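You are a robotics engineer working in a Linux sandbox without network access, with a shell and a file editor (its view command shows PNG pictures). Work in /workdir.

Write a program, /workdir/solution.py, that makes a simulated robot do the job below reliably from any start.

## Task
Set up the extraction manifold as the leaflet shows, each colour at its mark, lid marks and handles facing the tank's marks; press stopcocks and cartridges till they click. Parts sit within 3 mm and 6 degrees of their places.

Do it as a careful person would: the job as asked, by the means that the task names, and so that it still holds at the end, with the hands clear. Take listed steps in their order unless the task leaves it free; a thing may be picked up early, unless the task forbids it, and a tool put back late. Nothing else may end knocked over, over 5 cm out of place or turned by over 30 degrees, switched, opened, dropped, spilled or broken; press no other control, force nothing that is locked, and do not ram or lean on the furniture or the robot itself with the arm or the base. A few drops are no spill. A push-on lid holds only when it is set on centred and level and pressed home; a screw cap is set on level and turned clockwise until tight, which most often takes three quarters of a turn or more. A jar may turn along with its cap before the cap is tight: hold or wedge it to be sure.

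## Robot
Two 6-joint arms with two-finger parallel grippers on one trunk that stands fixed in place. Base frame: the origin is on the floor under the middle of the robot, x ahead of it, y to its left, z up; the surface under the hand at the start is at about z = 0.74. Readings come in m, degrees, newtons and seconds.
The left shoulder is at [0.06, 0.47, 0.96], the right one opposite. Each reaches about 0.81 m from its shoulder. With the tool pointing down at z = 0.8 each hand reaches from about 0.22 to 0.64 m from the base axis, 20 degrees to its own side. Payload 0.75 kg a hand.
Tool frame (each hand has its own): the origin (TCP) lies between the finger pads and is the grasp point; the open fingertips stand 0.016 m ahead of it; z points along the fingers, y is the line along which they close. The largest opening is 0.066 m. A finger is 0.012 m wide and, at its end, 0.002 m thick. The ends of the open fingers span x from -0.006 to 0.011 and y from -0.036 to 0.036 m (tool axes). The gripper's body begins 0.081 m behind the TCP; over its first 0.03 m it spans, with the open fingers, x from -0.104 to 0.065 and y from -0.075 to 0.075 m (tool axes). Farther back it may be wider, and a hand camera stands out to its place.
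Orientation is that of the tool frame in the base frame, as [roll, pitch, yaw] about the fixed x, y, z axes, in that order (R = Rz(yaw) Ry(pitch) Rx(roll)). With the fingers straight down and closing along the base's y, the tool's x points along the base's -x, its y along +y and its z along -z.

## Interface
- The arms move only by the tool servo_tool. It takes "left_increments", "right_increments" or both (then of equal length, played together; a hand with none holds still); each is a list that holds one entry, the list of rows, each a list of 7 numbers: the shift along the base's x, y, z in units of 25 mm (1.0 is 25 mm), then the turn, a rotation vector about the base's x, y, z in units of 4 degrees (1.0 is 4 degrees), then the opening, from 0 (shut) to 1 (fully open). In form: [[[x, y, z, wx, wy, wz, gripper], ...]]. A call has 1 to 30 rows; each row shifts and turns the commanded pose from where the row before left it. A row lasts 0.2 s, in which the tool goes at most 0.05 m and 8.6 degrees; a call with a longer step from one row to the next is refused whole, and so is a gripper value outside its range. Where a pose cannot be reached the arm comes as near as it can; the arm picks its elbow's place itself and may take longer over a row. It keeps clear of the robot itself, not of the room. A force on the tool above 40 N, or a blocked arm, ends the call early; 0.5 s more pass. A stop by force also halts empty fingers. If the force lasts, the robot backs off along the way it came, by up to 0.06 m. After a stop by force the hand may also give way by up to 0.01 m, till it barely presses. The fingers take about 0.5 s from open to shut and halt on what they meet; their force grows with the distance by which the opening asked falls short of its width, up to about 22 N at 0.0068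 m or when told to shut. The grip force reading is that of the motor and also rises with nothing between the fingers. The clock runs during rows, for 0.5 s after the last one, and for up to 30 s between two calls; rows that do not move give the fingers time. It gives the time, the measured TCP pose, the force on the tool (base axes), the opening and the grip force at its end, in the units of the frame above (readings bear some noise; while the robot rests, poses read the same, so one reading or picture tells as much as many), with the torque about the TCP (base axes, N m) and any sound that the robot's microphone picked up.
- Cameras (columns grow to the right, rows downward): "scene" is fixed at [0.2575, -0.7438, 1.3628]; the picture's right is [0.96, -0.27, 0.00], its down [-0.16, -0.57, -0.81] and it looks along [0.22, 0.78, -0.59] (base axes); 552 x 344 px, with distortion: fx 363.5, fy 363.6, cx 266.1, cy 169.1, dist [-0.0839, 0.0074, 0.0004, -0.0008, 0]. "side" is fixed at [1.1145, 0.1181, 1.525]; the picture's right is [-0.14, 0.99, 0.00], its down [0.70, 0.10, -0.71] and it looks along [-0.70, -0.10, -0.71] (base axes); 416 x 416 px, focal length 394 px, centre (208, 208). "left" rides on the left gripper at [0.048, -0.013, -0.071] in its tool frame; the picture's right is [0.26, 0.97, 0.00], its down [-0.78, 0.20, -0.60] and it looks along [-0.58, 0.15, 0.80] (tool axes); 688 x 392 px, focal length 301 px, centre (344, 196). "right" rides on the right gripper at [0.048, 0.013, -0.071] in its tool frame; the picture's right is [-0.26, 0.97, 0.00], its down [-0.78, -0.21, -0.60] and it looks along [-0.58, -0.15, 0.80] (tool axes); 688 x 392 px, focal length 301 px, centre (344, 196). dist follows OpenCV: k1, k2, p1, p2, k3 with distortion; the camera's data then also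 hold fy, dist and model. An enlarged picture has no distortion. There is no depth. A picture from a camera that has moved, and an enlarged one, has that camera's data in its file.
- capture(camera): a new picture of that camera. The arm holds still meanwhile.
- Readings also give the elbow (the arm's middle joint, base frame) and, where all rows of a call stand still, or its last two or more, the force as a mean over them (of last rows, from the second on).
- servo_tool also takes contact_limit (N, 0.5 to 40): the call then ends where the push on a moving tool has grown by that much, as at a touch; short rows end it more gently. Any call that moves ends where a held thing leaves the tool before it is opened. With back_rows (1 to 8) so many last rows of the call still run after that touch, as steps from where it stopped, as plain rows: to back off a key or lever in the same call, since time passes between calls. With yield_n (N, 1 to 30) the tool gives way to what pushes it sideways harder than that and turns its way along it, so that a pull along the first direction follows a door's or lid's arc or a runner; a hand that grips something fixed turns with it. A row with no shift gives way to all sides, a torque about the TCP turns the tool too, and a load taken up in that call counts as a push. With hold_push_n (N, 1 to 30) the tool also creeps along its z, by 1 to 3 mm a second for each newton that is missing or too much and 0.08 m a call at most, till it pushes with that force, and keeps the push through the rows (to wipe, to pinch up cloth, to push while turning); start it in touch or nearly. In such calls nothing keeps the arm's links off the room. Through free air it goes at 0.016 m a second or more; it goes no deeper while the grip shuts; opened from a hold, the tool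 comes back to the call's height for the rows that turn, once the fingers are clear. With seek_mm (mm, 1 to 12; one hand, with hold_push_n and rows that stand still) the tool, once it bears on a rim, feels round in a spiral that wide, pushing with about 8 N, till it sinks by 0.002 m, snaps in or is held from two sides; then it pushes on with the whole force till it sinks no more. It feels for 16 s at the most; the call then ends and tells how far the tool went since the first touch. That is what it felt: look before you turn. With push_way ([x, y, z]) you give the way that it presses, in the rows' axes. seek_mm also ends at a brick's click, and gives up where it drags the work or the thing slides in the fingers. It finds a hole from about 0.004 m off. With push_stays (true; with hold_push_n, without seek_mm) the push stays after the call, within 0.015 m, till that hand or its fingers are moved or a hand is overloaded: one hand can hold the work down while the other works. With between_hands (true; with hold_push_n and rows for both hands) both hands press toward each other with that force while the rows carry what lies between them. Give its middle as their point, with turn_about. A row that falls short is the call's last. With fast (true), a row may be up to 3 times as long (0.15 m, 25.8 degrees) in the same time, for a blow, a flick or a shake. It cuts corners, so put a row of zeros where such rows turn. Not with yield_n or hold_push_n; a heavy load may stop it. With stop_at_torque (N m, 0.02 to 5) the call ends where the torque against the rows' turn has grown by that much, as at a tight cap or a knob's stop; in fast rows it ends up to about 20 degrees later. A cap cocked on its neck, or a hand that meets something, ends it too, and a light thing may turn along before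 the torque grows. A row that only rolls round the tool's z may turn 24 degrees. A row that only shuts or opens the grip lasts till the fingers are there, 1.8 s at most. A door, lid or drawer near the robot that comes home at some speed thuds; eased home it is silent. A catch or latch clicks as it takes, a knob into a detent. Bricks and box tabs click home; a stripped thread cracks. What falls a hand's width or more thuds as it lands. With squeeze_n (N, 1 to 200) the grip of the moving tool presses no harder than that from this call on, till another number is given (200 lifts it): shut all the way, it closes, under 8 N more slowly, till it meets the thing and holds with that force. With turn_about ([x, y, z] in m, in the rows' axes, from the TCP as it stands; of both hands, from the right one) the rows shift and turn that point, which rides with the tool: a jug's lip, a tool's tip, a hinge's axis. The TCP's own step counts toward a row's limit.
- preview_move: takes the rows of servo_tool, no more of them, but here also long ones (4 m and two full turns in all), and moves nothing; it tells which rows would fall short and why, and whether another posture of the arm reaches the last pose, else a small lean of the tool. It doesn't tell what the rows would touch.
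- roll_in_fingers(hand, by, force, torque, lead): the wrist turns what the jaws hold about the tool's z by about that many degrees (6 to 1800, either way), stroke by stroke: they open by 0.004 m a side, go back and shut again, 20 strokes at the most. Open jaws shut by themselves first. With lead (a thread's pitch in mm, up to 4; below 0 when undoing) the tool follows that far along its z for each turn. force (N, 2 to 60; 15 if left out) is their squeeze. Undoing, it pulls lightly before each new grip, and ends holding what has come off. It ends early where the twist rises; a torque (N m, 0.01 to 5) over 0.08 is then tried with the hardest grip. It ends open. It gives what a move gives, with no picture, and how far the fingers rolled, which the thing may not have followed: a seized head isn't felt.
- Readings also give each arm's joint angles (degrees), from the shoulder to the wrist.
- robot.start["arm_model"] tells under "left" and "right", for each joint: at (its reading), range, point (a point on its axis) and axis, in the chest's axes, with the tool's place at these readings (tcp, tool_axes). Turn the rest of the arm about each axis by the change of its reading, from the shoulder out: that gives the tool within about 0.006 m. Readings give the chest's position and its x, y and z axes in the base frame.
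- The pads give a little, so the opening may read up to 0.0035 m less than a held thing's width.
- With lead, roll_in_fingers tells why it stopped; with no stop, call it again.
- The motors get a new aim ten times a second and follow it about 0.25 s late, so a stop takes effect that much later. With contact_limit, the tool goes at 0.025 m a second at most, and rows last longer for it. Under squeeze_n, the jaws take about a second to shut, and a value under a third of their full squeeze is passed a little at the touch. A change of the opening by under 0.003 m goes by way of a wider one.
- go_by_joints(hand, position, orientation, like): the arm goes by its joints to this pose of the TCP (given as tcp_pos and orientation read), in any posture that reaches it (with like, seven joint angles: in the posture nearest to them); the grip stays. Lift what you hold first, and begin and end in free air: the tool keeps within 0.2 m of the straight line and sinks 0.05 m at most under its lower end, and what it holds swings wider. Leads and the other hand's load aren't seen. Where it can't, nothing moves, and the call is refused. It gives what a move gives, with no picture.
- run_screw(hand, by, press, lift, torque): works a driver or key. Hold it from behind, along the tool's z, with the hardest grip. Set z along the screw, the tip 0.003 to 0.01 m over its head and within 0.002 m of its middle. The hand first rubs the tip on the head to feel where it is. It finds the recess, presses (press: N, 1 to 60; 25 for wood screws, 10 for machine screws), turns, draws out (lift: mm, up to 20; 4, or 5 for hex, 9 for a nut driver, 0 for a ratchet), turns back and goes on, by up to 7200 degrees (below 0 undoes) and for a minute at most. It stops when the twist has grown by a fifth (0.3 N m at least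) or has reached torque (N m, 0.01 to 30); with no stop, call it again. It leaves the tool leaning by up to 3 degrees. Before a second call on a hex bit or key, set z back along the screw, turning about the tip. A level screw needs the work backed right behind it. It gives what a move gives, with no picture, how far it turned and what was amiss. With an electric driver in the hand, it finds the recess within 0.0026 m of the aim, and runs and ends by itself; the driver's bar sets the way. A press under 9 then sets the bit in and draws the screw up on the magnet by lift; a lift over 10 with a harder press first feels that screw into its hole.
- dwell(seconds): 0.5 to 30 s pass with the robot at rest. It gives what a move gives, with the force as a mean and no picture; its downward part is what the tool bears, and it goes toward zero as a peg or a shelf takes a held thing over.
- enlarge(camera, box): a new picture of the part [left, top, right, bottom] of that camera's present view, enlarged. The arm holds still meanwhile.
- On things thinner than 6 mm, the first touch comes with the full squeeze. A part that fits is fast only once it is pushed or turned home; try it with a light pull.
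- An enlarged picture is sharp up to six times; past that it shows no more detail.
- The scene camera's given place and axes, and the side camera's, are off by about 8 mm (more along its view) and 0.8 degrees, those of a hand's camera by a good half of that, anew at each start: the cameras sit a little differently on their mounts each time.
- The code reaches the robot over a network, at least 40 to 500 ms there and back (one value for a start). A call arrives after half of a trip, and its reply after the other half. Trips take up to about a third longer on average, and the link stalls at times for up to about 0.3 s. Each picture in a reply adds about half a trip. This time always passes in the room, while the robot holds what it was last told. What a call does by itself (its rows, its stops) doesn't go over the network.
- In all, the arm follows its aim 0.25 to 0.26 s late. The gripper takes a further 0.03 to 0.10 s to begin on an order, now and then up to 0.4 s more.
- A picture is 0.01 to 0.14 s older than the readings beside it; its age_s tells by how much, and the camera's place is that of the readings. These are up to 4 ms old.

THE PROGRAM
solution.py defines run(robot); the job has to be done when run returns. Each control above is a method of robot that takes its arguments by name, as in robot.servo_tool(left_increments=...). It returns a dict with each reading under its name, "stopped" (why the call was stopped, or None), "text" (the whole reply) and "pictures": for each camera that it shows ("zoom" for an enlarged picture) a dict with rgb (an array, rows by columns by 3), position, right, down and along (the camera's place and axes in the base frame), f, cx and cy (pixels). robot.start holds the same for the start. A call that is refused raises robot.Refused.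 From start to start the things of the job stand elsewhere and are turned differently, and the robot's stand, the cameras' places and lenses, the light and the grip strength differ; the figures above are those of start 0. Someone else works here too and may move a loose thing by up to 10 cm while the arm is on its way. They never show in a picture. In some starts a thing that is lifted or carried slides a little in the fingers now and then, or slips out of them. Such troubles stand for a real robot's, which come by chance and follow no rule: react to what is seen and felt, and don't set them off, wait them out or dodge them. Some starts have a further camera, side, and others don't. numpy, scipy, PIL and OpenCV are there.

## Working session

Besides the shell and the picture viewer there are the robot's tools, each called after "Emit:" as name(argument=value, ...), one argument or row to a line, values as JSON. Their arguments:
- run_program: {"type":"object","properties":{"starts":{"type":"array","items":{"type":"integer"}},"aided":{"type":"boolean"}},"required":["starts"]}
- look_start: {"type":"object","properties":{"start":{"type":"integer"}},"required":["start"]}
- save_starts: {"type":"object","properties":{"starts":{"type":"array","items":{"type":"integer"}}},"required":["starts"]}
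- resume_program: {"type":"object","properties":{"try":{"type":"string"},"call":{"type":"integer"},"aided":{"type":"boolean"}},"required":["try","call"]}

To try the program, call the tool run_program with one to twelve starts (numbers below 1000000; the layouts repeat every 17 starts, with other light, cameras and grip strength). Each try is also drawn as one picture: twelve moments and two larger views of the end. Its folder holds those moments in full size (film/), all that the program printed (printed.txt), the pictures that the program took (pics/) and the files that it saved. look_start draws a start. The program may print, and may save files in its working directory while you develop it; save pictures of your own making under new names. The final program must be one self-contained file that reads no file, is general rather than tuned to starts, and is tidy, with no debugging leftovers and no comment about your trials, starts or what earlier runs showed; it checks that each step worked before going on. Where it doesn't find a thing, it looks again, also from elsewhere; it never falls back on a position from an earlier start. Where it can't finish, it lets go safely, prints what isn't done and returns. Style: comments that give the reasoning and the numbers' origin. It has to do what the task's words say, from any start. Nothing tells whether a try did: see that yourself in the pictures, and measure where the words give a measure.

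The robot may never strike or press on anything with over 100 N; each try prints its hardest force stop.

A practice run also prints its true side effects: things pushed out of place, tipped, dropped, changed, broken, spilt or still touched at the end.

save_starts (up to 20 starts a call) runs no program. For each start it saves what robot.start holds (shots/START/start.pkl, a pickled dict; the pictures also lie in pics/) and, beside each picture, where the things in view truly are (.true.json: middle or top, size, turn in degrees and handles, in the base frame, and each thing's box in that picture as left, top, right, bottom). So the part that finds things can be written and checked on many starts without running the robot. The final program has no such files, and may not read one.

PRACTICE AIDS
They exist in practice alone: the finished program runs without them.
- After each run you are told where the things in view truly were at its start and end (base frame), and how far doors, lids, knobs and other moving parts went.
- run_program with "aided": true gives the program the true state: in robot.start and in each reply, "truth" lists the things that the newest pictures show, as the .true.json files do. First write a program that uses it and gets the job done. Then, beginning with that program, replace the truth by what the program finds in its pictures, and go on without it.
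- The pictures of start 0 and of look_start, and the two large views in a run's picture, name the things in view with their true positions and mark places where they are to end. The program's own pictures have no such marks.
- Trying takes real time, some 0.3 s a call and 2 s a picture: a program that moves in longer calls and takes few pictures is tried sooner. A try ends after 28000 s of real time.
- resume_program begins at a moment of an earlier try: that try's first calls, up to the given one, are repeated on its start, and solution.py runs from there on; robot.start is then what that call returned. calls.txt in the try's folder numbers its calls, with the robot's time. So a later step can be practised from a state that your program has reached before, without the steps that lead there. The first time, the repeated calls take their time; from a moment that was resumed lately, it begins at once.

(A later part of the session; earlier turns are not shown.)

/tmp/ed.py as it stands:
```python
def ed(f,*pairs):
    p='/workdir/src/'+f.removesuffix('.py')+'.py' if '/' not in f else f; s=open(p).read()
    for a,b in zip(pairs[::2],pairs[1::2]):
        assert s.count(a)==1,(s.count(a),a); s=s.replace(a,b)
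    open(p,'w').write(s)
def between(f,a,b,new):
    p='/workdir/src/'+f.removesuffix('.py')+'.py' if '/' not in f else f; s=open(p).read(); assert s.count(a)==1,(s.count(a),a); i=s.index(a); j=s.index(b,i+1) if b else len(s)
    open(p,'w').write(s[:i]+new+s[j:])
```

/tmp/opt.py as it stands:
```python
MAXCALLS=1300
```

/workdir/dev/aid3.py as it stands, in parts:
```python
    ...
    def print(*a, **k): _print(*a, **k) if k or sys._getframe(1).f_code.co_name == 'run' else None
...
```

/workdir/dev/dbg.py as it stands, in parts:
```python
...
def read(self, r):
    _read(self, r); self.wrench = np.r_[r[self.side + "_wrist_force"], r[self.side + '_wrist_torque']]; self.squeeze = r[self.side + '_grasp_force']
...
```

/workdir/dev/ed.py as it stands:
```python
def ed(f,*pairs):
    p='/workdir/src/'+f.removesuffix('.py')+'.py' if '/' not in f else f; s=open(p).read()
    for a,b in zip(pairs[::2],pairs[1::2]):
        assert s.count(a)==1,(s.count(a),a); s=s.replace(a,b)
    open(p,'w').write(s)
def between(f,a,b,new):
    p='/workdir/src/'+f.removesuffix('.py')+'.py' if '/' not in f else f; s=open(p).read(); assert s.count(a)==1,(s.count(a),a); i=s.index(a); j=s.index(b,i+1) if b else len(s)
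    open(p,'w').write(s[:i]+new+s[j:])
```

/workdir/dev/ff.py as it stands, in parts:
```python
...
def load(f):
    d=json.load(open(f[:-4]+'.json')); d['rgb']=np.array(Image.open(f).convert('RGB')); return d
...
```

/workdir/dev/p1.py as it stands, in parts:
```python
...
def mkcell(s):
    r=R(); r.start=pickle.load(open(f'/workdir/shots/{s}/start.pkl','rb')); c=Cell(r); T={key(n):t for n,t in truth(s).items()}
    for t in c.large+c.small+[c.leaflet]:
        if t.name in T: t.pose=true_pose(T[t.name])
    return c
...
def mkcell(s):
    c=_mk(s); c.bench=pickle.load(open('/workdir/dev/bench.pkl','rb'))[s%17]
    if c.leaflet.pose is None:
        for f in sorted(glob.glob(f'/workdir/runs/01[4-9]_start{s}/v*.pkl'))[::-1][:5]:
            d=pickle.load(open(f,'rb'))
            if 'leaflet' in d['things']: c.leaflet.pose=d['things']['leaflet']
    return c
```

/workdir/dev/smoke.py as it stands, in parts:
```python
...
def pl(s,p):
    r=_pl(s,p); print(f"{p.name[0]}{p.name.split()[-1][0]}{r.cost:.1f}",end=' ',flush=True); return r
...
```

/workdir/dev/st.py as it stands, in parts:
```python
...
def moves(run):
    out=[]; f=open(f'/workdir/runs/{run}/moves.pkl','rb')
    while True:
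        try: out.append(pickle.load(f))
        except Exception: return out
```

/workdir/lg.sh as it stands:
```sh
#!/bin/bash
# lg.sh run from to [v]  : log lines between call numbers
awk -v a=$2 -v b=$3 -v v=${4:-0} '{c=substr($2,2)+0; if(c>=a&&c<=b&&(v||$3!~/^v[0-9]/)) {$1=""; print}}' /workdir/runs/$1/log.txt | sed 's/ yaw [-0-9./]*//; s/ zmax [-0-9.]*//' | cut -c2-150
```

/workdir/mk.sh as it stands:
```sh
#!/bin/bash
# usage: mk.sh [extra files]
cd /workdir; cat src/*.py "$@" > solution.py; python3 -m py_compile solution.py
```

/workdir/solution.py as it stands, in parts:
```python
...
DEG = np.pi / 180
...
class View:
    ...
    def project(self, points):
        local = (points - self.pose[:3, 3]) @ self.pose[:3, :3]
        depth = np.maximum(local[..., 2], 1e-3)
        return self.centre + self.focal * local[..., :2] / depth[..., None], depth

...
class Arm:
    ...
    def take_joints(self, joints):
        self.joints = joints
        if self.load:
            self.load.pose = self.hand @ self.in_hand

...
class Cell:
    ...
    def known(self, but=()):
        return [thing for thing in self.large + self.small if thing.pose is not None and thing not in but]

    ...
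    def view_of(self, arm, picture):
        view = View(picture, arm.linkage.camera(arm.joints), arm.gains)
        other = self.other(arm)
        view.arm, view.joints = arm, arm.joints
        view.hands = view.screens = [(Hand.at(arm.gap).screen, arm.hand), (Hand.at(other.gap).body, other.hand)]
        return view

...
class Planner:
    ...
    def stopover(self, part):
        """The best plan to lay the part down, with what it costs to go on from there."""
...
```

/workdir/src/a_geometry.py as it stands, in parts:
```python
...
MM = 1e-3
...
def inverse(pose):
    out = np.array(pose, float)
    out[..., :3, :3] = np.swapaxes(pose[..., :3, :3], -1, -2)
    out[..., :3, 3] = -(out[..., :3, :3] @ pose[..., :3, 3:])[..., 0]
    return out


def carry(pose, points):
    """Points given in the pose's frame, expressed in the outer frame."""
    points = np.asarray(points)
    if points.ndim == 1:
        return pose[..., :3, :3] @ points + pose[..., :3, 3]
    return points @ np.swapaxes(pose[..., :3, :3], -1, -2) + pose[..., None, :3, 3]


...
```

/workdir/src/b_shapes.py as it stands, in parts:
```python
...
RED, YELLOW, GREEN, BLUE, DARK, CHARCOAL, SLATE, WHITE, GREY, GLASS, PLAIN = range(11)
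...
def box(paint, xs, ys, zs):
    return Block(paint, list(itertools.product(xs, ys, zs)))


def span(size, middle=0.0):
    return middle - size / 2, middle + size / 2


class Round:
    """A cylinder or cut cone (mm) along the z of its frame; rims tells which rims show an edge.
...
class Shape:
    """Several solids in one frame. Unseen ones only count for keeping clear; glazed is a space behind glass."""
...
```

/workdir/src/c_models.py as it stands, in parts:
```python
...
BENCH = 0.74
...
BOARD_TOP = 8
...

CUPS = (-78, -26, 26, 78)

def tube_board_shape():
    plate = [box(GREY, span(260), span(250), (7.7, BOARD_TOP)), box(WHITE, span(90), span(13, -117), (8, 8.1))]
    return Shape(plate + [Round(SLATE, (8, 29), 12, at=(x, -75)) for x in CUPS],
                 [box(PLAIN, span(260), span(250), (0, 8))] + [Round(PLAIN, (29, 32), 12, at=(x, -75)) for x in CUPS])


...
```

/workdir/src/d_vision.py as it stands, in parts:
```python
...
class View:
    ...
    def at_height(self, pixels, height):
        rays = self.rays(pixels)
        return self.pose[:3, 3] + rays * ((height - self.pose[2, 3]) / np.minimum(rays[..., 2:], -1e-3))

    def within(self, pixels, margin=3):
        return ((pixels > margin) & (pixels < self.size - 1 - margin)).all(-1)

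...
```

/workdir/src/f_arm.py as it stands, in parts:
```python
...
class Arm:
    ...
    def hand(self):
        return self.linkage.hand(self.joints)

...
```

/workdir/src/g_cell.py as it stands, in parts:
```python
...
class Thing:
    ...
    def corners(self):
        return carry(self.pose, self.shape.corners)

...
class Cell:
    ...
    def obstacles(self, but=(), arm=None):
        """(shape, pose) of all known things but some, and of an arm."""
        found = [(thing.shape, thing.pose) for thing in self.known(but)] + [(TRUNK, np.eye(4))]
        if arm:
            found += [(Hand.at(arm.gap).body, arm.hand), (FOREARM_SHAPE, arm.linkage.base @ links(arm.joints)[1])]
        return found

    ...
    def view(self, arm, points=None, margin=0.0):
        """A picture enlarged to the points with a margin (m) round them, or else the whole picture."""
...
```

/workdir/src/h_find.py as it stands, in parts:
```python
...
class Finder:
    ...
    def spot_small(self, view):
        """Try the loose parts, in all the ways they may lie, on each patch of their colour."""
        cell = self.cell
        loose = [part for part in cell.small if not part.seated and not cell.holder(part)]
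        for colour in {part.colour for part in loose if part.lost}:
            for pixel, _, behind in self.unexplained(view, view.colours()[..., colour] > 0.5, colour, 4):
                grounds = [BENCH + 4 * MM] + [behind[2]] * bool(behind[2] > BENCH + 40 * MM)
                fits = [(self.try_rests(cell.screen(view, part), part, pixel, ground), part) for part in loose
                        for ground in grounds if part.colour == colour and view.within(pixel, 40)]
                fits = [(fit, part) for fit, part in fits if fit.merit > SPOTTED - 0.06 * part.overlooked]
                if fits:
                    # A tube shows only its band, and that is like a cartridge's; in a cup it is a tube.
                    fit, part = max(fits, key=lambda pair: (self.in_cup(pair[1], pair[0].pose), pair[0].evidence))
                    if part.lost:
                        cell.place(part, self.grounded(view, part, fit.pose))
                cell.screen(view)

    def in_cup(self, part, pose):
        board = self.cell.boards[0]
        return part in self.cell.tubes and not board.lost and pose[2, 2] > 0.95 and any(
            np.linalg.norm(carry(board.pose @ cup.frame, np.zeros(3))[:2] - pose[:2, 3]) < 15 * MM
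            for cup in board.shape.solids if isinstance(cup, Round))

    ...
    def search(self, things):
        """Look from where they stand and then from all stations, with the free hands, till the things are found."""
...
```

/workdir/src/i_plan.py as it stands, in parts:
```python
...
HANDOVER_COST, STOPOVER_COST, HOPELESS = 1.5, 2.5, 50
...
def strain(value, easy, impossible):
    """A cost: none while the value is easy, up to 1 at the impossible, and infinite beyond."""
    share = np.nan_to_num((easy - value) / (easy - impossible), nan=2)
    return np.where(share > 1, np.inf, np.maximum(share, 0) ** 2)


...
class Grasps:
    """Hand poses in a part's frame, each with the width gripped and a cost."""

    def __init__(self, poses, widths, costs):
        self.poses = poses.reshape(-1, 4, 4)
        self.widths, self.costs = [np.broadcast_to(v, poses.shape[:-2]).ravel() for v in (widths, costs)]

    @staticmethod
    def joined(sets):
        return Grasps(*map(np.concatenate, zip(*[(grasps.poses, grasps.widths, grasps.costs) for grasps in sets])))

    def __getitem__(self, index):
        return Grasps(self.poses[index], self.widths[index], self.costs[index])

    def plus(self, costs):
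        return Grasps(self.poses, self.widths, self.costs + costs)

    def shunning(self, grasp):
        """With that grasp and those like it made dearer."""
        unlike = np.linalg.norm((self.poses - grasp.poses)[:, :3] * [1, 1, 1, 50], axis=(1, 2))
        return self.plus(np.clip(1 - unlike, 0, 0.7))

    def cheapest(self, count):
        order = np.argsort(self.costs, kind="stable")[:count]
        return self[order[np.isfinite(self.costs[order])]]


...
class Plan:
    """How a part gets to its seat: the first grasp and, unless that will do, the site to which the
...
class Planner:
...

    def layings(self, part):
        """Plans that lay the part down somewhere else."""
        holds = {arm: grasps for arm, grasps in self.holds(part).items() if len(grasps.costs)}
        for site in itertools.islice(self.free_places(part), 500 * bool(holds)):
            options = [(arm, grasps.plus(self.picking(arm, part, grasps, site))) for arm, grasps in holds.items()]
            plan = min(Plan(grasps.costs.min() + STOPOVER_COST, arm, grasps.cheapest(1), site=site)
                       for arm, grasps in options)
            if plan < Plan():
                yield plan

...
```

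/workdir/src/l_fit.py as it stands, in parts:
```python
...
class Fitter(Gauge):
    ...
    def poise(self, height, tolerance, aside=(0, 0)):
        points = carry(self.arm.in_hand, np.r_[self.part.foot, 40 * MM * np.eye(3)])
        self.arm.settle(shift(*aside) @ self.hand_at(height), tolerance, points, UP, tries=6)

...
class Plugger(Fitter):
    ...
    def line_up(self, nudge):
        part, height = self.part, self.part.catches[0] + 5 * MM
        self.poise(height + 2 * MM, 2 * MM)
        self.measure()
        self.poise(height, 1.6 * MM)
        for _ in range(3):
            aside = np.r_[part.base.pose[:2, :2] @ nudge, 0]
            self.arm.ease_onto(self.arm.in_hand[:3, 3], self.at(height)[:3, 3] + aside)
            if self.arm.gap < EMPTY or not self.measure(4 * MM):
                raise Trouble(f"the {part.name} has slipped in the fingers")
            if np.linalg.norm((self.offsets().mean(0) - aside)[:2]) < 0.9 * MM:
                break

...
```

View /tmp/a.png

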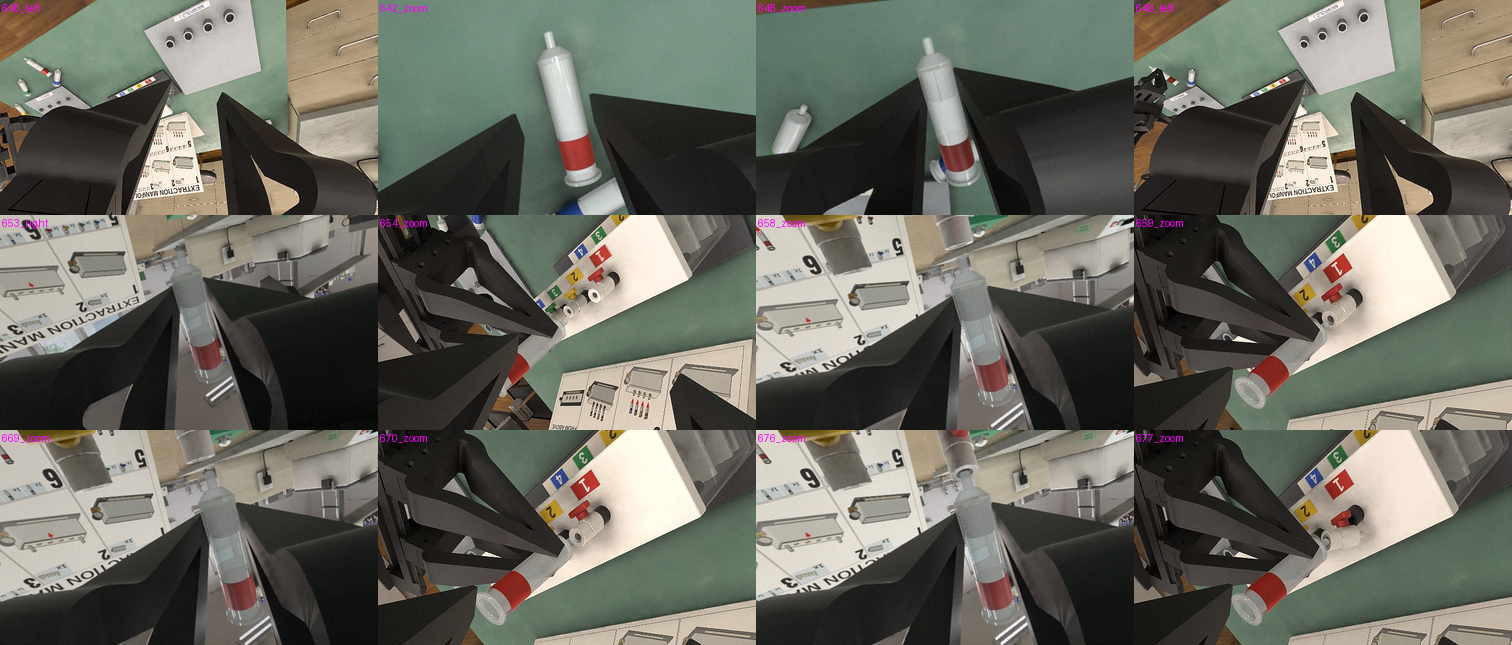

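```bash
cd /workdir; grep -n " ease " runs/026_start40/log.txt | head -3; n=$(grep -n " ease " runs/026_start40/log.txt | sed -n 3p | cut -d: -f1); sed -n "$n,$((n+16))p" runs/026_start40/log.txt | cut -c1-170; ls runs/026_start40 | grep -v "^v[0-9]" | head -20; grep -n "class Spy" -A22 dev/dbg.py | cut -c1-220
```

```text
493:600s c329 ease [0.9 0. 2.2]
508:614s c336 ease [-1.3 0.3 -0.5]
523:642s c347 ease [0.9 1.5 0.3]
642s c347 ease [0.9 1.5 0.3]
671s c357 eased [0.9 -1.9 -1.7]
671s c359 v78 l red stopcock m0.65 n52 [-0.2 -0.1 -2.7 -0.5 1.4 -4.7] err [5.8 1. -0. ] tilt 1.8/1 yaw -18.9/-18.0
671s c359 v78 l lid m0.81 n51 [0. 0. -0.2 -0.2 0.1 -0. ] err [5.5 0.7 -0. ] tilt 0.3/0 yaw -13.0/-13.0
671s c359 v79 r red stopcock m0.71 n60 [-0.5 -1.9 -2.6 0.7 -1.3 -3.5] err [4.9 -1.1 0. ] tilt 1.4/1 yaw -17.7/-18.0
671s c359 v79 r lid m0.83 n84 [-0.6 -1.1 -0.7 -0.5 -0. -0.1] err [4.8 -0.4 -0.5] tilt 0.6/0 yaw -13.1/-13.0
671s c359 v78 l red stopcock m0.63 n52 [-0.4 -0.2 -0.4 -0.7 2. -0.8] err [5.8 1. -0.1] tilt 1.7/1 yaw -18.9/-18.0
671s c359 v78 l lid m0.80 n50 [-0.1 -0.2 -0.2 -0.2 0.1 -0. ] err [5.5 0.7 0. ] tilt 0.3/0 yaw -13.0/-13.0
671s c359 v79 r red stopcock m0.72 n58 [-0.2 -0.7 0.3 0.3 -0.2 0.4] err [5.6 0.3 0.6] tilt 1.0/1 yaw -17.7/-18.0
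671s c359 v79 r lid m0.83 n82 [0. -0. -0.2 -0.6 0. -0.2] err [5.6 0.9 0. ] tilt 0.6/0 yaw -13.1/-13.0
671s c359 v78 l red stopcock m0.65 n52 [-0.3 -0.1 -0.1 -0.3 1.3 -0.6] err [5.7 1. 0.3] tilt 1.2/1 yaw -18.7/-18.0
671s c359 v78 l lid m0.80 n50 [-0. -0.1 -0.1 -0.2 -0. -0.1] err [5.5 0.7 0.1] tilt 0.2/0 yaw -13.0/-13.0
671s c359 v79 r red stopcock m0.75 n57 [0. -0.1 0. 0.2 -0.4 0.3] err [5.7 0.8 0.3] tilt 0.9/1 yaw -17.9/-18.0
671s c359 v79 r lid m0.83 n82 [0. -0.1 -0.2 -0.5 0. -0.2] err [5.6 0.9 0. ] tilt 0.6/0 yaw -13.1/-13.0
671s c359 MEASURE True off [0.9 -1.8 7.6] zmax 7.6 ang [-0.5 -0.3 -5.1] truly [0.7 -1.8 7.6] tilt 1 yaw -5
674s c360 touch off [1.4 -1.8 1.4] zmax 1.4 ang [-0.5 -0.3 -5. ]
674s c360 bear 2
calls.txt
film
film.png
log.txt
moves.pkl
pics
printed.txt
shots.pkl
solution.py
state_123.pkl
state_155.pkl
state_184.pkl
state_221.pkl
state_252.pkl
state_289.pkl
state_375.pkl
state_443.pkl
state_548.pkl
state_626.pkl
state_706.pkl
20:class Spy:
21-    def __init__(s, r):
22-        s.r = r; s.start = r.start; s.Refused = r.Refused; s.take(r.start, True)
23-    def take(s, r, pic):
24-        DBG['t'] = r.get('time', DBG['t'])
25-        if pic:
26-            DBG['lastpic'] = DBG['calls']
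27-            for t in r.get('truth', []): DBG['truth'][_key(t['name'])] = dict(t, call=DBG['calls'])
28-    def __getattr__(s, n):
29-        def f(**k):
30-            if time.time() - T0 > globals().get('MAXREAL', 4300): globals()['MAXREAL'] = 1e9; raise SystemExit
31-            r = getattr(s.r, n)(**k); DBG['calls'] += 1; DBG['pics'] += bool(r.get('pictures')); s.take(r, bool(r.get('pictures')))
32-            odd = [l for l in r['text'].split('\n') if not re.match(r'(time|left|right|chest|stops so|stopped in)', l)] if not r.get('pictures') else []
33-            if odd or r['stopped']: note('TEXT', odd, r['stopped'])
34-            return r
35-        return f
36-def overlay(view, items, text):
37-    im = np.clip(view.image, 0, 255).astype(np.uint8)[:, :, ::-1].copy()
38-    if not hasattr(view, 'n'): DBG['n'] += 1; view.n = DBG['n']; view.drawn = {}; view.fits = []
39-    shape, pose, col = items[0]; view.drawn[shape] = Outline(view, shape, pose).pixels, text
40-    for (px, _), col in zip(view.drawn.values(), [(255, 0, 255), (255, 255, 0), (0, 128, 255)] * 9):
41-        for u in px: cv2.circle(im, tuple((u * 8).astype(int)), 10, col, -1, cv2.LINE_AA, 3)
42-    for c, w in (((0, 0, 0), 3), ((0, 255, 255), 1)): cv2.putText(im, f"{view.n} " + ', '.join(t for _, t in view.drawn.values()), (3, im.shape[0] - 6), 0, .7, c, w)
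```

```bash
cd /workdir; grep -n "moves.pkl" -B8 dev/dbg.py | cut -c1-260; python3 - <<'E'
import glob,re,numpy as np
Z=[];T=[]
for f in glob.glob('runs/02[56]_start*/log.txt'):
    L=open(f).read().split('\n'); prev=None
    for l in L:
        m=re.match(r'\d+s c(\d+) (eased?) \[(.*)\]',l)
        if m:
            v=np.array(m[3].split(),float)
            if m[2]=='ease': c0=int(m[1]); v0=v
            else: Z.append((int(m[1])-c0,v0[2],v[2],np.hypot(*v[:2]))); prev=1
        m=re.search(r'MEASURE True.*truly \[(.*?)\]',l)
        if m and prev: T.append(float(m[1].split()[2])-6.7); prev=None
Z=np.array(Z); print(len(Z)); 
for k,n in enumerate(['calls','z0','z1','xy']): print(n,np.percentile(Z[:,k],[0,2,10,50,90,98,100]).round(1))
print('true gap',np.percentile(T,[0,1,2,5,10,50,90]).round(1))
E
```

```text
89-Arm.grip = grip
90-
91-def truly(part):
92-    P, B = true_of(part), true_of(part.base)
93-    if P is None or B is None or part.base.pose is None: return ''
94-    if B[:3, 0] @ part.base.pose[:3, 0] < 0: B = B @ turn(2, np.pi)
95-    return f"truly {(carry(inverse(B @ part.seat), carry(P, part.shape.middle)) - part.shape.middle) / MM} tilt {DBG['truth'][part.name].get('tilt')} yaw {wrapped(heading(P[:3, 0]) - heading(B[:3, 0])) / DEG:.0f}"
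96-_send = Arm.send
97:MOV = open('moves.pkl', 'wb') if LOG else None
237
calls [ 1.  2.  3.  8. 10. 10. 10.]
z0 [-3.1 -2.5 -1.2  0.3  2.3  3.2  7.9]
z1 [-3.8 -2.  -1.1  0.3  1.3  2.3  4. ]
xy [0.  0.1 0.2 0.6 1.7 3.2 6.8]
true gap [0.9 1.6 1.9 2.9 3.6 4.9 5.9]
```

```bash
cd /workdir; sed -n '98,106p' dev/dbg.py | cut -c1-300; python3 - <<'E'
import pickle
f=open('runs/026_start40/moves.pkl','rb'); d=pickle.load(f); print(type(d), [ (k,getattr(v,'shape',v)) for k,v in (d.items() if isinstance(d,dict) else enumerate(d))])
E
```

```text
_read = Arm.read
def read(self, r):
    _read(self, r); self.wrench = np.r_[r[self.side + "_wrist_force"], r[self.side + '_wrist_torque']]; self.squeeze = r[self.side + '_grasp_force']
Arm.read = read
def send(self, aims, **k):
    q0, a0 = self.joints, self.aim
    try: _send(self, aims, **k)
    finally: pickle.dump(dict(call=DBG['calls'], side=self.side, q0=q0, q=self.joints, a0=a0, aims=np.array(aims), w=self.wrench, load=self.load and self.load.name, gap=self.gap, sq=self.squeeze), MOV); MOV.flush()
Arm.send = send
<class 'dict'> [('call', 1), ('side', 'left'), ('q0', (6,)), ('q', (6,)), ('a0', (4, 4)), ('aims', (4, 4, 4)), ('w', (6,)), ('load', None), ('gap', 0.066), ('sq', 0.1)]
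```

```bash
cd /workdir/dev; cat > q4.py <<'E'
from p1 import *
import re
c=mkcell(0); A={a.side:a for a in c.arms}; rows=[]; first=[]; later=[]
for d in sorted(glob.glob('/workdir/runs/02[56]_start*')):
    M={}
    try:
        f=open(d+'/moves.pkl','rb')
        while 1: m=pickle.load(f); M[m['call']]=m
    except Exception: pass
    for l in open(d+'/log.txt'):
        m=re.match(r'\d+s c(\d+) (eased?) \[(.*)\]',l)
        if not m: continue
        v=np.array(m[3].split(),float)
        if m[2]=='ease': c0=int(m[1]); v0=v; continue
        ms=[M[k] for k in range(c0+1,int(m[1])+1) if k in M]; a=A[ms[0]['side']]; p0=a.linkage.hand(ms[0]['q0'])[:3,3]
        P=np.array([(a.linkage.hand(x['q'])[:3,3]-p0)/MM+v0 for x in ms]); kinds=['L' if len(x['aims'])==13 else 'd' for x in ms]
        first.append(P[0,2]-v0[2]); rows.append((P[:,2].min(),d[-11:],c0,' '.join(f"{k}{z:.1f}/{np.hypot(x,y):.1f}" for k,(x,y,z) in zip(['s']+kinds,np.vstack([v0,P])))))
rows.sort(); print(np.percentile([r[0] for r in rows],[0,2,5,10,25,50]),np.percentile(first,[0,2,10,50,90,100]))
for r in rows[:14]: print(*r[1:])
E
OPENBLAS_NUM_THREADS=1 python3 q4.py
```

```text
[-8.77 -4.65 -3.75 -2.94 -1.7  -0.39] [-11.79  -2.55  -0.75   4.69  11.22  17.46]
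025_start39 561 s-1.1/0.9 L-8.8/0.9 L30.5/1.4 L30.4/2.7 L31.8/2.8 L36.5/3.2 L37.6/4.1 L39.7/3.9 L41.4/4.7 d18.3/6.1 d3.9/6.5
026_start36 629 s1.0/0.9 L-0.5/0.8 L1.9/1.8 L-5.4/1.3 L5.4/2.0 L-1.8/2.2 L5.7/1.8 L4.8/0.5 d2.6/0.8 d0.4/0.9
025_start18 452 s-2.4/0.9 L-5.0/0.8 L-0.8/0.6
025_start25 570 s2.4/2.1 L1.6/1.5 L-2.9/1.9 L1.9/1.8 L-5.0/1.8 L8.0/2.0 L-2.0/1.9 L7.9/1.8 L1.5/1.0 d1.6/0.7 d2.1/0.1
026_start40 605 s0.7/2.4 L-4.7/1.2 L0.2/1.9 L0.6/1.3 L4.1/1.2 L3.9/1.2 L4.8/0.8 L3.9/0.9 L6.1/3.8 d0.2/2.8
026_start66 626 s7.9/1.3 L-3.9/0.8 L-4.6/1.9 L27.7/1.3 L14.1/2.4 L22.1/0.3 L21.6/2.0 L29.5/3.0 L34.4/2.2 d6.7/3.5 d-0.6/3.6
025_start18 392 s1.1/1.7 L-0.6/1.7 L-4.4/1.4 L2.7/2.0 L1.9/0.5 d-0.3/0.5
026_start37 606 s-0.7/0.4 L3.3/3.6 L-4.3/1.7 L5.8/2.3 L-0.2/1.2 L4.2/0.7 d-0.5/0.9 L2.9/1.2 L-0.2/0.4
026_start47 456 s0.4/1.5 L4.3/2.6 L-4.1/1.9 L3.5/0.4 d-1.1/0.1
025_start31 645 s-1.9/1.4 L2.4/0.7 L-4.0/1.8 L10.2/1.5 L-0.1/2.4 L8.1/2.1 L6.6/2.4 L0.6/1.6 L4.2/1.1 d-1.5/1.4
026_start38 426 s0.6/1.7 L0.6/1.9 L-3.8/1.0 L0.4/0.8 L3.7/1.0 L0.4/0.5 L3.0/1.0 L-0.1/1.0 L3.3/0.7 d0.8/0.8
026_start49 1306 s-0.8/1.9 L-3.2/0.7 L-3.8/0.3
026_start36 445 s-0.8/1.1 L-3.7/1.5 L-2.4/1.5 L-0.3/1.2 L3.2/0.8 L7.2/2.0 L3.6/1.4 L6.3/4.3 L0.1/5.3
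026_start40 527 s-0.1/1.8 L-1.6/1.9 L1.1/1.4 L-3.6/1.9 L5.2/2.4 L4.3/2.4 L1.8/1.9 L2.0/1.3 L4.7/1.0 d0.7/0.7
```

```bash
cd /workdir/dev; cat > e_.py <<'E'
from ed import *
ed('l_fit','part, height = self.part, self.part.catches[0] + 5 * MM\n        self.poise(height + 2 * MM, 2 * MM)',
 'part, height = self.part, self.part.catches[0] + 7.5 * MM  # easing, the hand lands up to 5 mm too low\n        self.poise(height + 1 * MM, 2 * MM)')
ed('h_find','''                        for ground in grounds if part.colour == colour and view.within(pixel, 40)]
''','''                        for ground in grounds if part.colour == colour and self.may_be(part, view, pixel)]
''','''                    # A tube shows only its band, and that is like a cartridge's; in a cup it is a tube.
                    fit, part = max(fits, key=lambda pair: (self.in_cup(pair[1], pair[0].pose), pair[0].evidence))
''','''                    fit, part = max(fits, key=lambda pair: pair[0].evidence)
''')
between('h_find','    def in_cup(','    @staticmethod\n    def try_rests','''    def may_be(self, part, view, pixel):
        """Whether to try the part on a patch of its colour. A tube shows only its band, and that is like a
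        cartridge's; but the tubes, and only they, are to be expected in their board's cups."""
        board, tube = self.cell.boards[0], next(tube for tube in self.cell.tubes if tube.colour == part.colour)
        if not view.within(pixel, 40):
            return False
        if board.lost or tube.handled or not tube.lost:
            return True
        x, y, _ = carry(inverse(board.pose), view.at_height(pixel, BENCH + BOARD_TOP * MM + tube.tint[2])) / MM
        in_cup = np.hypot(x - np.array(CUPS), y - TUBE_CUPS_Y).min() < 17
        return part is tube if in_cup else part is not tube or tube.overlooked > 0

''')
ed('c_models','CUPS = (-78, -26, 26, 78)','CUPS, TUBE_CUPS_Y = (-78, -26, 26, 78), -75',
'''    return Shape(plate + [Round(SLATE, (8, 29), 12, at=(x, -75)) for x in CUPS],
                 [box(PLAIN, span(260), span(250), (0, 8))] + [Round(PLAIN, (29, 32), 12, at=(x, -75)) for x in CUPS])
''','''    rims = [Round(PLAIN, (29, 32), 12, at=(x, TUBE_CUPS_Y)) for x in CUPS]
    return Shape(plate + [Round(SLATE, (8, 29), 12, at=(x, TUBE_CUPS_Y)) for x in CUPS],
                 [box(PLAIN, span(260), span(250), (0, 8))] + rims)
''')
ed('i_plan','''            plan = min(Plan(grasps.costs.min() + STOPOVER_COST, arm, grasps.cheapest(1), site=site)
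                       for arm, grasps in options)
''','''            cost = STOPOVER_COST + part.light * self.hazard(part, carry(site, part.shape.corners))
            plan = min(Plan(grasps.costs.min() + cost, arm, grasps.cheapest(1), site=site) for arm, grasps in options)
''','''    def layings(self, part):''','''    def hazard(self, part, corners):
        """What it costs that a small part, laid there, may roll off the bench or get tangled with another."""
        cell = self.cell
        edge = np.abs(corners[:, None, :2] - cell.bench).min()
        room = cell.room(corners, 0, cell.obstacles(cell.large + [part]), bench=False, most=50 * MM)
        return 2 * strain(edge, 90 * MM, 0) + 2 * strain(room, 50 * MM, 0)

    def layings(self, part):''')
E
python3 e_.py; cat > t102.py <<'E'
_sv2 = Finder.survey
def sv2(self):
    c = self.cell; L, S = c.large, c.small
    c.large, c.small = [t for t in L if t not in (c.rack, c.lid)], []
    _sv2(self); c.large, c.small = L, c.tubes
    for p in [c.rack] + c.tubes: p.pose, p.lost, p.seated, p.handled = p.base.pose @ p.seat, False, True, True
    c.lid.handled = c.lid.offered = True
Finder.survey = sv2
E
cd ..; echo 'MAXCALLS=300; STOP="red stopcock"; MAXREAL=900' > /tmp/opt.py; ./mk.sh dev/dbg.py dev/aid3.py dev/t102.py /tmp/opt.py; python3 - <<'E'
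import json,glob
import numpy as np
for s in range(17):
    T={}
    for f in glob.glob(f'/workdir/shots/{s}/pics/*.true.json')+glob.glob(f'/workdir/shots/{s}/*.true.json'):
        d=json.load(open(f)); 
        for t in (d if isinstance(d,list) else d.get('things',[])): T[t['name']]=t
    print(s,[round((t.get('middle') or t.get('top'))[2],3) for n,t in T.items() if n.endswith('tube')],end='; ')
E
```

```text
Traceback (most recent call last):
  File "<stdin>", line 8, in <module>
TypeError: 'NoneType' object is not subscriptable
```

Emit:
resume_program(
  try="027_start102",
  call=266,
  aided=true,
)

```text
start 102: the program crashed; ended at 570 s after 50 calls; force stops 0; side effects: none; picture: runs/028_start102/film.png
truly, at the start (base frame, m): glass manifold tank middle [0.476, 0.067, 0.795], turned 7.0 degrees; white tube rack middle [0.509, 0.307, 0.793], turned -90.0 degrees; manifold lid middle [0.607, 0.3, 0.768], turned -90.0 degrees; red collection tube middle [0.45, 0.274, 0.789], turned -90.0 degrees; yellow collection tube middle [0.45, 0.378, 0.789], turned -90.0 degrees; green collection tube middle [0.45, 0.222, 0.789], turned -90.0 degrees; blue collection tube middle [0.45, 0.326, 0.789], turned -90.0 degrees; red stopcock middle [0.699, -0.186, 0.75], turned 176.0 degrees; red extraction cartridge middle [0.529, -0.052, 0.749], turned -178.0 degrees; yellow stopcock middle [0.381, -0.149, 0.75], turned -25.0 degrees; yellow extraction cartridge middle [0.485, -0.076, 0.749], turned -47.0 degrees; green stopcock middle [0.692, -0.292, 0.75], turned 136.0 degrees; green extraction cartridge middle [0.684, -0.257, 0.749], turned -88.0 degrees; blue stopcock middle [0.43, -0.364, 0.75], turned 57.0 degrees; blue extraction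 cartridge middle [0.62, -0.134, 0.749], turned -179.0 degrees; manifold tube board middle [0.525, 0.3, 0.756], turned -90.0 degrees
truly, at the end (base frame, m): glass manifold tank middle [0.476, 0.067, 0.795], turned 8.0 degrees; white tube rack middle [0.461, 0.064, 0.801], turned -172.0 degrees; manifold lid middle [0.526, 0.168, 0.768], turned 1.0 degrees; red collection tube middle [0.403, 0.056, 0.801], turned -130.0 degrees; yellow collection tube middle [0.442, 0.061, 0.801], turned -139.0 degrees; green collection tube middle [0.481, 0.066, 0.801], turned -128.0 degrees; blue collection tube middle [0.521, 0.072, 0.801], turned -137.0 degrees; red stopcock middle [0.699, -0.186, 0.75], turned 176.0 degrees; red extraction cartridge middle [0.529, -0.052, 0.749], turned -178.0 degrees; yellow stopcock middle [0.381, -0.149, 0.75], turned -25.0 degrees; yellow extraction cartridge middle [0.485, -0.076, 0.749], turned -47.0 degrees; green stopcock middle [0.692, -0.292, 0.75], turned 136.0 degrees; green extraction cartridge middle [0.684, -0.257, 0.749], turned -88.0 degrees; blue stopcock middle [0.43, -0.364, 0.75], turned 57.0 degrees; blue extraction cartridge middle [0.62, -0.134, 0.749], turned -179.0 degrees; manifold tube board middle [0.525, 0.3, 0.756], turned -90.0 degrees
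Traceback (most recent call last):
  File "solution.py", line 2899, in run
    for p in [cell.rack, cell.lid] + cell.small: note('END', p.name, truly(p))
                                                                     ~~~~~^^^
  File "solution.py", line 2829, in truly
    return f"truly {(carry(inverse(B @ part.seat), carry(P, part.shape.middle)) - part.shape.middle) / MM} tilt {DBG['truth'][part.name].get('tilt')} yaw {wrapped(heading(P[:3, 0]) - heading(B[:3, 0])) / DEG:.0f}"
                                                                                                                                                           ^^^^^^^
NameError: name 'wrapped' is not defined
```

```bash
cd /workdir; grep -q "^def wrapped" dev/dbg.py || echo 'def wrapped(a): return (a + np.pi) % (2 * np.pi) - np.pi' >> dev/dbg.py; ./mk.sh dev/dbg.py dev/aid3.py dev/t102.py /tmp/opt.py; python3 -m pyflakes solution.py 2>/dev/null | grep undefined | head; python3 - <<'E'
import ast,builtins
t=ast.parse(open('/workdir/solution.py').read()); D=set(dir(builtins))
for n in ast.walk(t):
    if isinstance(n,(ast.FunctionDef,ast.ClassDef)): D.add(n.name)
    if isinstance(n,ast.Name) and not isinstance(n.ctx,ast.Load): D.add(n.id)
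    if isinstance(n,ast.arg): D.add(n.arg)
    if isinstance(n,ast.alias): D.add((n.asname or n.name).split('.')[0])
    if isinstance(n,ast.ExceptHandler): D.add(n.name)
print({n.id for n in ast.walk(t) if isinstance(n,ast.Name)}-D)
E
./lg.sh 028_start102 0 100 | tail -22
```

```text
{'STATE'}
c7 grip left 30.0 30.1 [-0.2 0.2 0.2]
c11 grip left 30.0 30.1 [-0. -0.1 0.2]
c15 grip left 30.0 30.1 [-0.3 -0.2 0.3]
c30 grip right 30.0 30.1 [0.2 0.2 0.1]
c34 grip right 30.0 30.1 [0.4 0.8 -0.3]
c38 grip right 30.0 30.1 [-0.1 0.7 0.1]
c50 FOUND tank err [8.3 -3.9 10.3] tilt 1.6/0
c50 FOUND tube board err [0.8 27.6 -3.1] tilt 1.4/0
c50 FOUND cartridge board err [23.2 9. -8.4] tilt 0.8/0
c50 FOUND leaflet
c50 calibrated 11.7 [array([0.1, 0.4, -0.3, -0.6, -0.5, 3. ]), array([-0.6, 0.2, -0.3, 1.6, 0.4, -0.2])]
c50 SURVEY tank err [3. -0.5 0.7] tilt 0.0/0
c50 SURVEY tube board err [2.7 -2.8 -0.1] tilt 0.0/0
c50 SURVEY cartridge board err [0.3 -0.9 -0.1] tilt 0.0/0
c50 SURVEY leaflet
c50 INSTALL lid
```

Emit:
resume_program(
  try="027_start102",
  call=266,
  aided=true,
)

```text
start 102: the program ran to its end; ended at 761 s after 129 calls; force stops 0; side effects: none; picture: runs/029_start102/film.png
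truly, at the start (base frame, m): glass manifold tank middle [0.476, 0.067, 0.795], turned 7.0 degrees; white tube rack middle [0.509, 0.307, 0.793], turned -90.0 degrees; manifold lid middle [0.607, 0.3, 0.768], turned -90.0 degrees; red collection tube middle [0.45, 0.274, 0.789], turned -90.0 degrees; yellow collection tube middle [0.45, 0.378, 0.789], turned -90.0 degrees; green collection tube middle [0.45, 0.222, 0.789], turned -90.0 degrees; blue collection tube middle [0.45, 0.326, 0.789], turned -90.0 degrees; red stopcock middle [0.699, -0.186, 0.75], turned 176.0 degrees; red extraction cartridge middle [0.529, -0.052, 0.749], turned -178.0 degrees; yellow stopcock middle [0.381, -0.149, 0.75], turned -25.0 degrees; yellow extraction cartridge middle [0.485, -0.076, 0.749], turned -47.0 degrees; green stopcock middle [0.692, -0.292, 0.75], turned 136.0 degrees; green extraction cartridge middle [0.684, -0.257, 0.749], turned -88.0 degrees; blue stopcock middle [0.43, -0.364, 0.75], turned 57.0 degrees; blue extraction cartridge middle [0.62, -0.134, 0.749], turned -179.0 degrees; manifold tube board middle [0.525, 0.3, 0.756], turned -90.0 degrees
truly, at the end (base frame, m): glass manifold tank middle [0.476, 0.067, 0.795], turned 8.0 degrees; white tube rack middle [0.461, 0.064, 0.801], turned -172.0 degrees; manifold lid middle [0.46, 0.064, 0.848], turned -172.0 degrees; red collection tube middle [0.403, 0.056, 0.801], turned -130.0 degrees; yellow collection tube middle [0.442, 0.061, 0.801], turned -139.0 degrees; green collection tube middle [0.481, 0.066, 0.801], turned -128.0 degrees; blue collection tube middle [0.521, 0.072, 0.801], turned -137.0 degrees; red stopcock middle [0.699, -0.186, 0.75], turned 176.0 degrees; red extraction cartridge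 middle [0.529, -0.052, 0.749], turned -178.0 degrees; yellow stopcock middle [0.381, -0.149, 0.75], turned -25.0 degrees; yellow extraction cartridge middle [0.485, -0.076, 0.749], turned -47.0 degrees; green stopcock middle [0.692, -0.292, 0.75], turned 136.0 degrees; green extraction cartridge middle [0.684, -0.257, 0.749], turned -88.0 degrees; blue stopcock middle [0.43, -0.364, 0.75], turned 57.0 degrees; blue extraction cartridge middle [0.62, -0.134, 0.749], turned -179.0 degrees; manifold tube board middle [0.525, 0.3, 0.756], turned -90.0 degrees
seated 6 missing 0 129 52 582 83 326
```

```bash
cd /workdir; r=$(ls runs | tail -1); echo $r; ./lg.sh $r 50 400 | tail -60
```

```text
029_start102
c50 FOUND tank err [8.7 -3.7 9.8] tilt 1.6/0
c50 FOUND tube board err [0.9 27.7 -2.8] tilt 1.4/0
c50 FOUND cartridge board err [23.4 9.5 -7.7] tilt 0.8/0
c50 FOUND leaflet
c50 calibrated 15.6 [array([0.1, 0.4, -0.4, -0.6, -0.4, 3. ]), array([-0.6, 0.2, -0.2, 1.6, 0.3, -0.1])]
c50 SURVEY tank err [2.9 -0.4 0.7] tilt 0.0/0
c50 SURVEY tube board err [2.7 -2.6 -0.1] tilt 0.0/0
c50 SURVEY cartridge board err [0.1 -0.5 -0.1] tilt 0.0/0
c50 SURVEY leaflet
c50 INSTALL lid
c57 FOUND lid err [3.7 -3. -0.9] tilt 140.9/142
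c57 PLAN lid 9.2L(-12,z28 l90)(-20,z37 l30) [386.5 11.2 1050. ] cpu 3
c65 settle left 5 [1.5 -0.8 1.6 -0.4 -0.4 0.2]
c68 settle left 2 [0. 0.2 -0.8 0.1 -0.2 -0.1]
c69 grip left 0.0 9.4 [-0.1 0. 0.2]
c71 PLAN lid 8.0L(-12,z28 l90)(-20,z37 l30) [386.5 11.2 1050. ] cpu 5
c76 settle right 1 [-1. -1.1 0.8 -0.1 0.1 -0.1]
c79 settle right 2 [0.3 -0. 0.6 -0.3 0.1 0.1]
c80 grip right 0.0 10.8 [0.1 -0.1 0. ]
c81 grip left 32.4 32.2 [-0.5 -1. 1.6]
c84 PLAN lid -0.9R(-19,z38 l31)
c86 vantage 120
c89 MEASURE True off [0.5 -2.1 42.7] ang [-0.2 -0.2 0.7] truly [1.3 -2.9 45.6] tilt 0 cpu 4
c92 settle right 3 [-0.5 0. 2.9 0.2 -0. -0.1]
c94 MEASURE True off [-0.7 -0.2 28.5] ang [0. 0.2 0.4] truly [0.8 0.2 31.6] tilt 1 cpu 5
c97 settle right 3 [0.3 0.3 -0.3 -0. -0.1 0. ]
c100 MEASURE True off [1.1 2.2 18.9] ang [-0.2 -0.2 0.4] truly [2. 1.8 21.6] tilt 0 cpu 5
c101 TROUBLE the right hand is blocked
c102 grip left 66.0 66.1 [-0.1 0.2 0.3]
c103 grip right 0.0 10.6 [0.5 0.4 0.8]
c105 PLAN lid -0.9R(-19,z37 l34)
c108 vantage 120
c111 MEASURE True off [-0.8 1.4 44.4] ang [0.8 0. 1. ] truly [0.8 0.2 46.6] tilt 1 cpu 4
c113 settle right 2 [-0.5 0.1 2.5 0.2 0. -0. ]
c115 MEASURE True off [-0.6 0.5 28.9] ang [0.2 0. 0.3] truly [0.8 0.2 31.6] tilt 1 cpu 3
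c121 settle right 6 [-0.9 -1. -3.8 -0.3 0.3 -0.2]
c124 MEASURE True off [-0.6 -0.1 13.2] ang [-0.1 0.3 0.3] truly [0.6 -0.7 15.6] tilt 1 cpu 4
c124 ENTERED 22.0 off [-0.6 -0.1 13.2] ang [-0.1 0.3 0.3] cpu 8
c126 grip right 33.6 33.7 [-0.4 -0.5 0.6]
c129 MEASURE True off [-0.7 -0.7 -1.2] ang [-0.3 -0.1 0.4] truly [0.6 -0.7 0.5] tilt 0
c129 RESULT lid True truly [0.6 -0.7 0.5] tilt 0 cpu 62
c129 INSTALL red stopcock
c129 END rack truly [1.6 -0.9 0.4] tilt 0
c129 END lid truly [0.6 -0.7 0.5] tilt 0
c129 END red tube truly [1.5 0.1 0. ] tilt 0
c129 END yellow tube truly [0.8 -0.3 0. ] tilt 0
c129 END green tube truly [0.1 -0.8 0. ] tilt 0
c129 END blue tube truly [0.5 -0.4 0. ] tilt 0
```

```bash
cd /workdir; ./mk.sh; awk 'length>120' solution.py | head -3; cp solution.py dev/plain_030.py; cd dev; export OPENBLAS_NUM_THREADS=1; cat > q5.py <<'E'
from p1 import *
for s in (1,4,9):
    c=mkcell(s); F=Finder(c); P=Planner(c); c.boards[0].lost=False
    for arm in c.arms: arm.take_joints(np.array([20*arm.mirror,-25,105,0,90,-20*arm.mirror])*DEG)
    out=[]
    for arm in c.arms:
        v=c.view_of(arm,arm.wide)
        for t,k in zip(c.tubes,c.cartridges):
            for p in (t,k):
                px=v.project(carry(p.pose,p.tint))[0]
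                if v.within(px,40): out.append((p.name.split()[1][0],int(F.may_be(t,v,px)),int(F.may_be(k,v,px))))
    print(s,out)
    for t in c.known(): t.lost=False
    t0=time.time(); pl=P.stopover(c.cartridges[0]); print(pl.cost,pl.site[:3,3],c.bench.ravel(),P.hazard(c.cartridges[0],carry(pl.site,c.cartridges[0].shape.corners)),time.time()-t0)
E
(timeout 200 python3 q5.py > /tmp/o1 2>&1 & timeout 200 python3 smoke.py 10 > /tmp/o2 2>&1; wait); cat /tmp/o1 /tmp/o2
```

```text
1 [('t', 1, 0), ('c', 0, 1), ('c', 0, 1), ('t', 1, 0), ('c', 0, 1), ('t', 1, 0), ('c', 0, 1), ('c', 0, 1), ('c', 0, 1), ('c', 0, 1), ('c', 0, 1)]
5.056844146299607 [ 0.58 -0.23  0.75] [ 0.21 -0.49  0.79  0.49] 0.0 2.3413453102111816
4 [('t', 1, 0), ('c', 0, 1), ('t', 1, 0), ('c', 0, 1), ('t', 1, 0), ('c', 0, 1), ('t', 1, 0), ('c', 0, 1), ('c', 0, 1), ('c', 0, 1), ('t', 1, 0), ('c', 0, 1), ('c', 0, 1)]
5.2948223103389145 [ 0.64 -0.33  0.75] [ 0.27 -0.44  0.79  0.54] 0.0 2.1883487701416016
9 [('t', 1, 0), ('c', 0, 1), ('t', 1, 0), ('t', 1, 0), ('t', 1, 0), ('c', 0, 1), ('c', 0, 1), ('c', 0, 1)]
5.121397026913365 [ 0.43 -0.13  0.75] [ 0.27 -0.44  0.79  0.53] 0.05075603710822211 2.2767069339752197
rr1.3 rr0.3 rt0.0 rt-1.0 yt0.0 yt-1.0 gt0.0 gt-1.0 bt0.3 bt-0.7 ll0.5 ll-0.6 rs1.9 rs1.8 rs-1.0 ys3.4 ys3.4 ys-0.2 gs0.3 gs-0.8 bs2.0 bs1.8 bs-0.9 rc1.0 rc-0.5 yc0.3 yc-0.8 gc0.3 gc-0.7 bc1.5 bc0.3 The manifold is set up.
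10 [217, 160] 40
```

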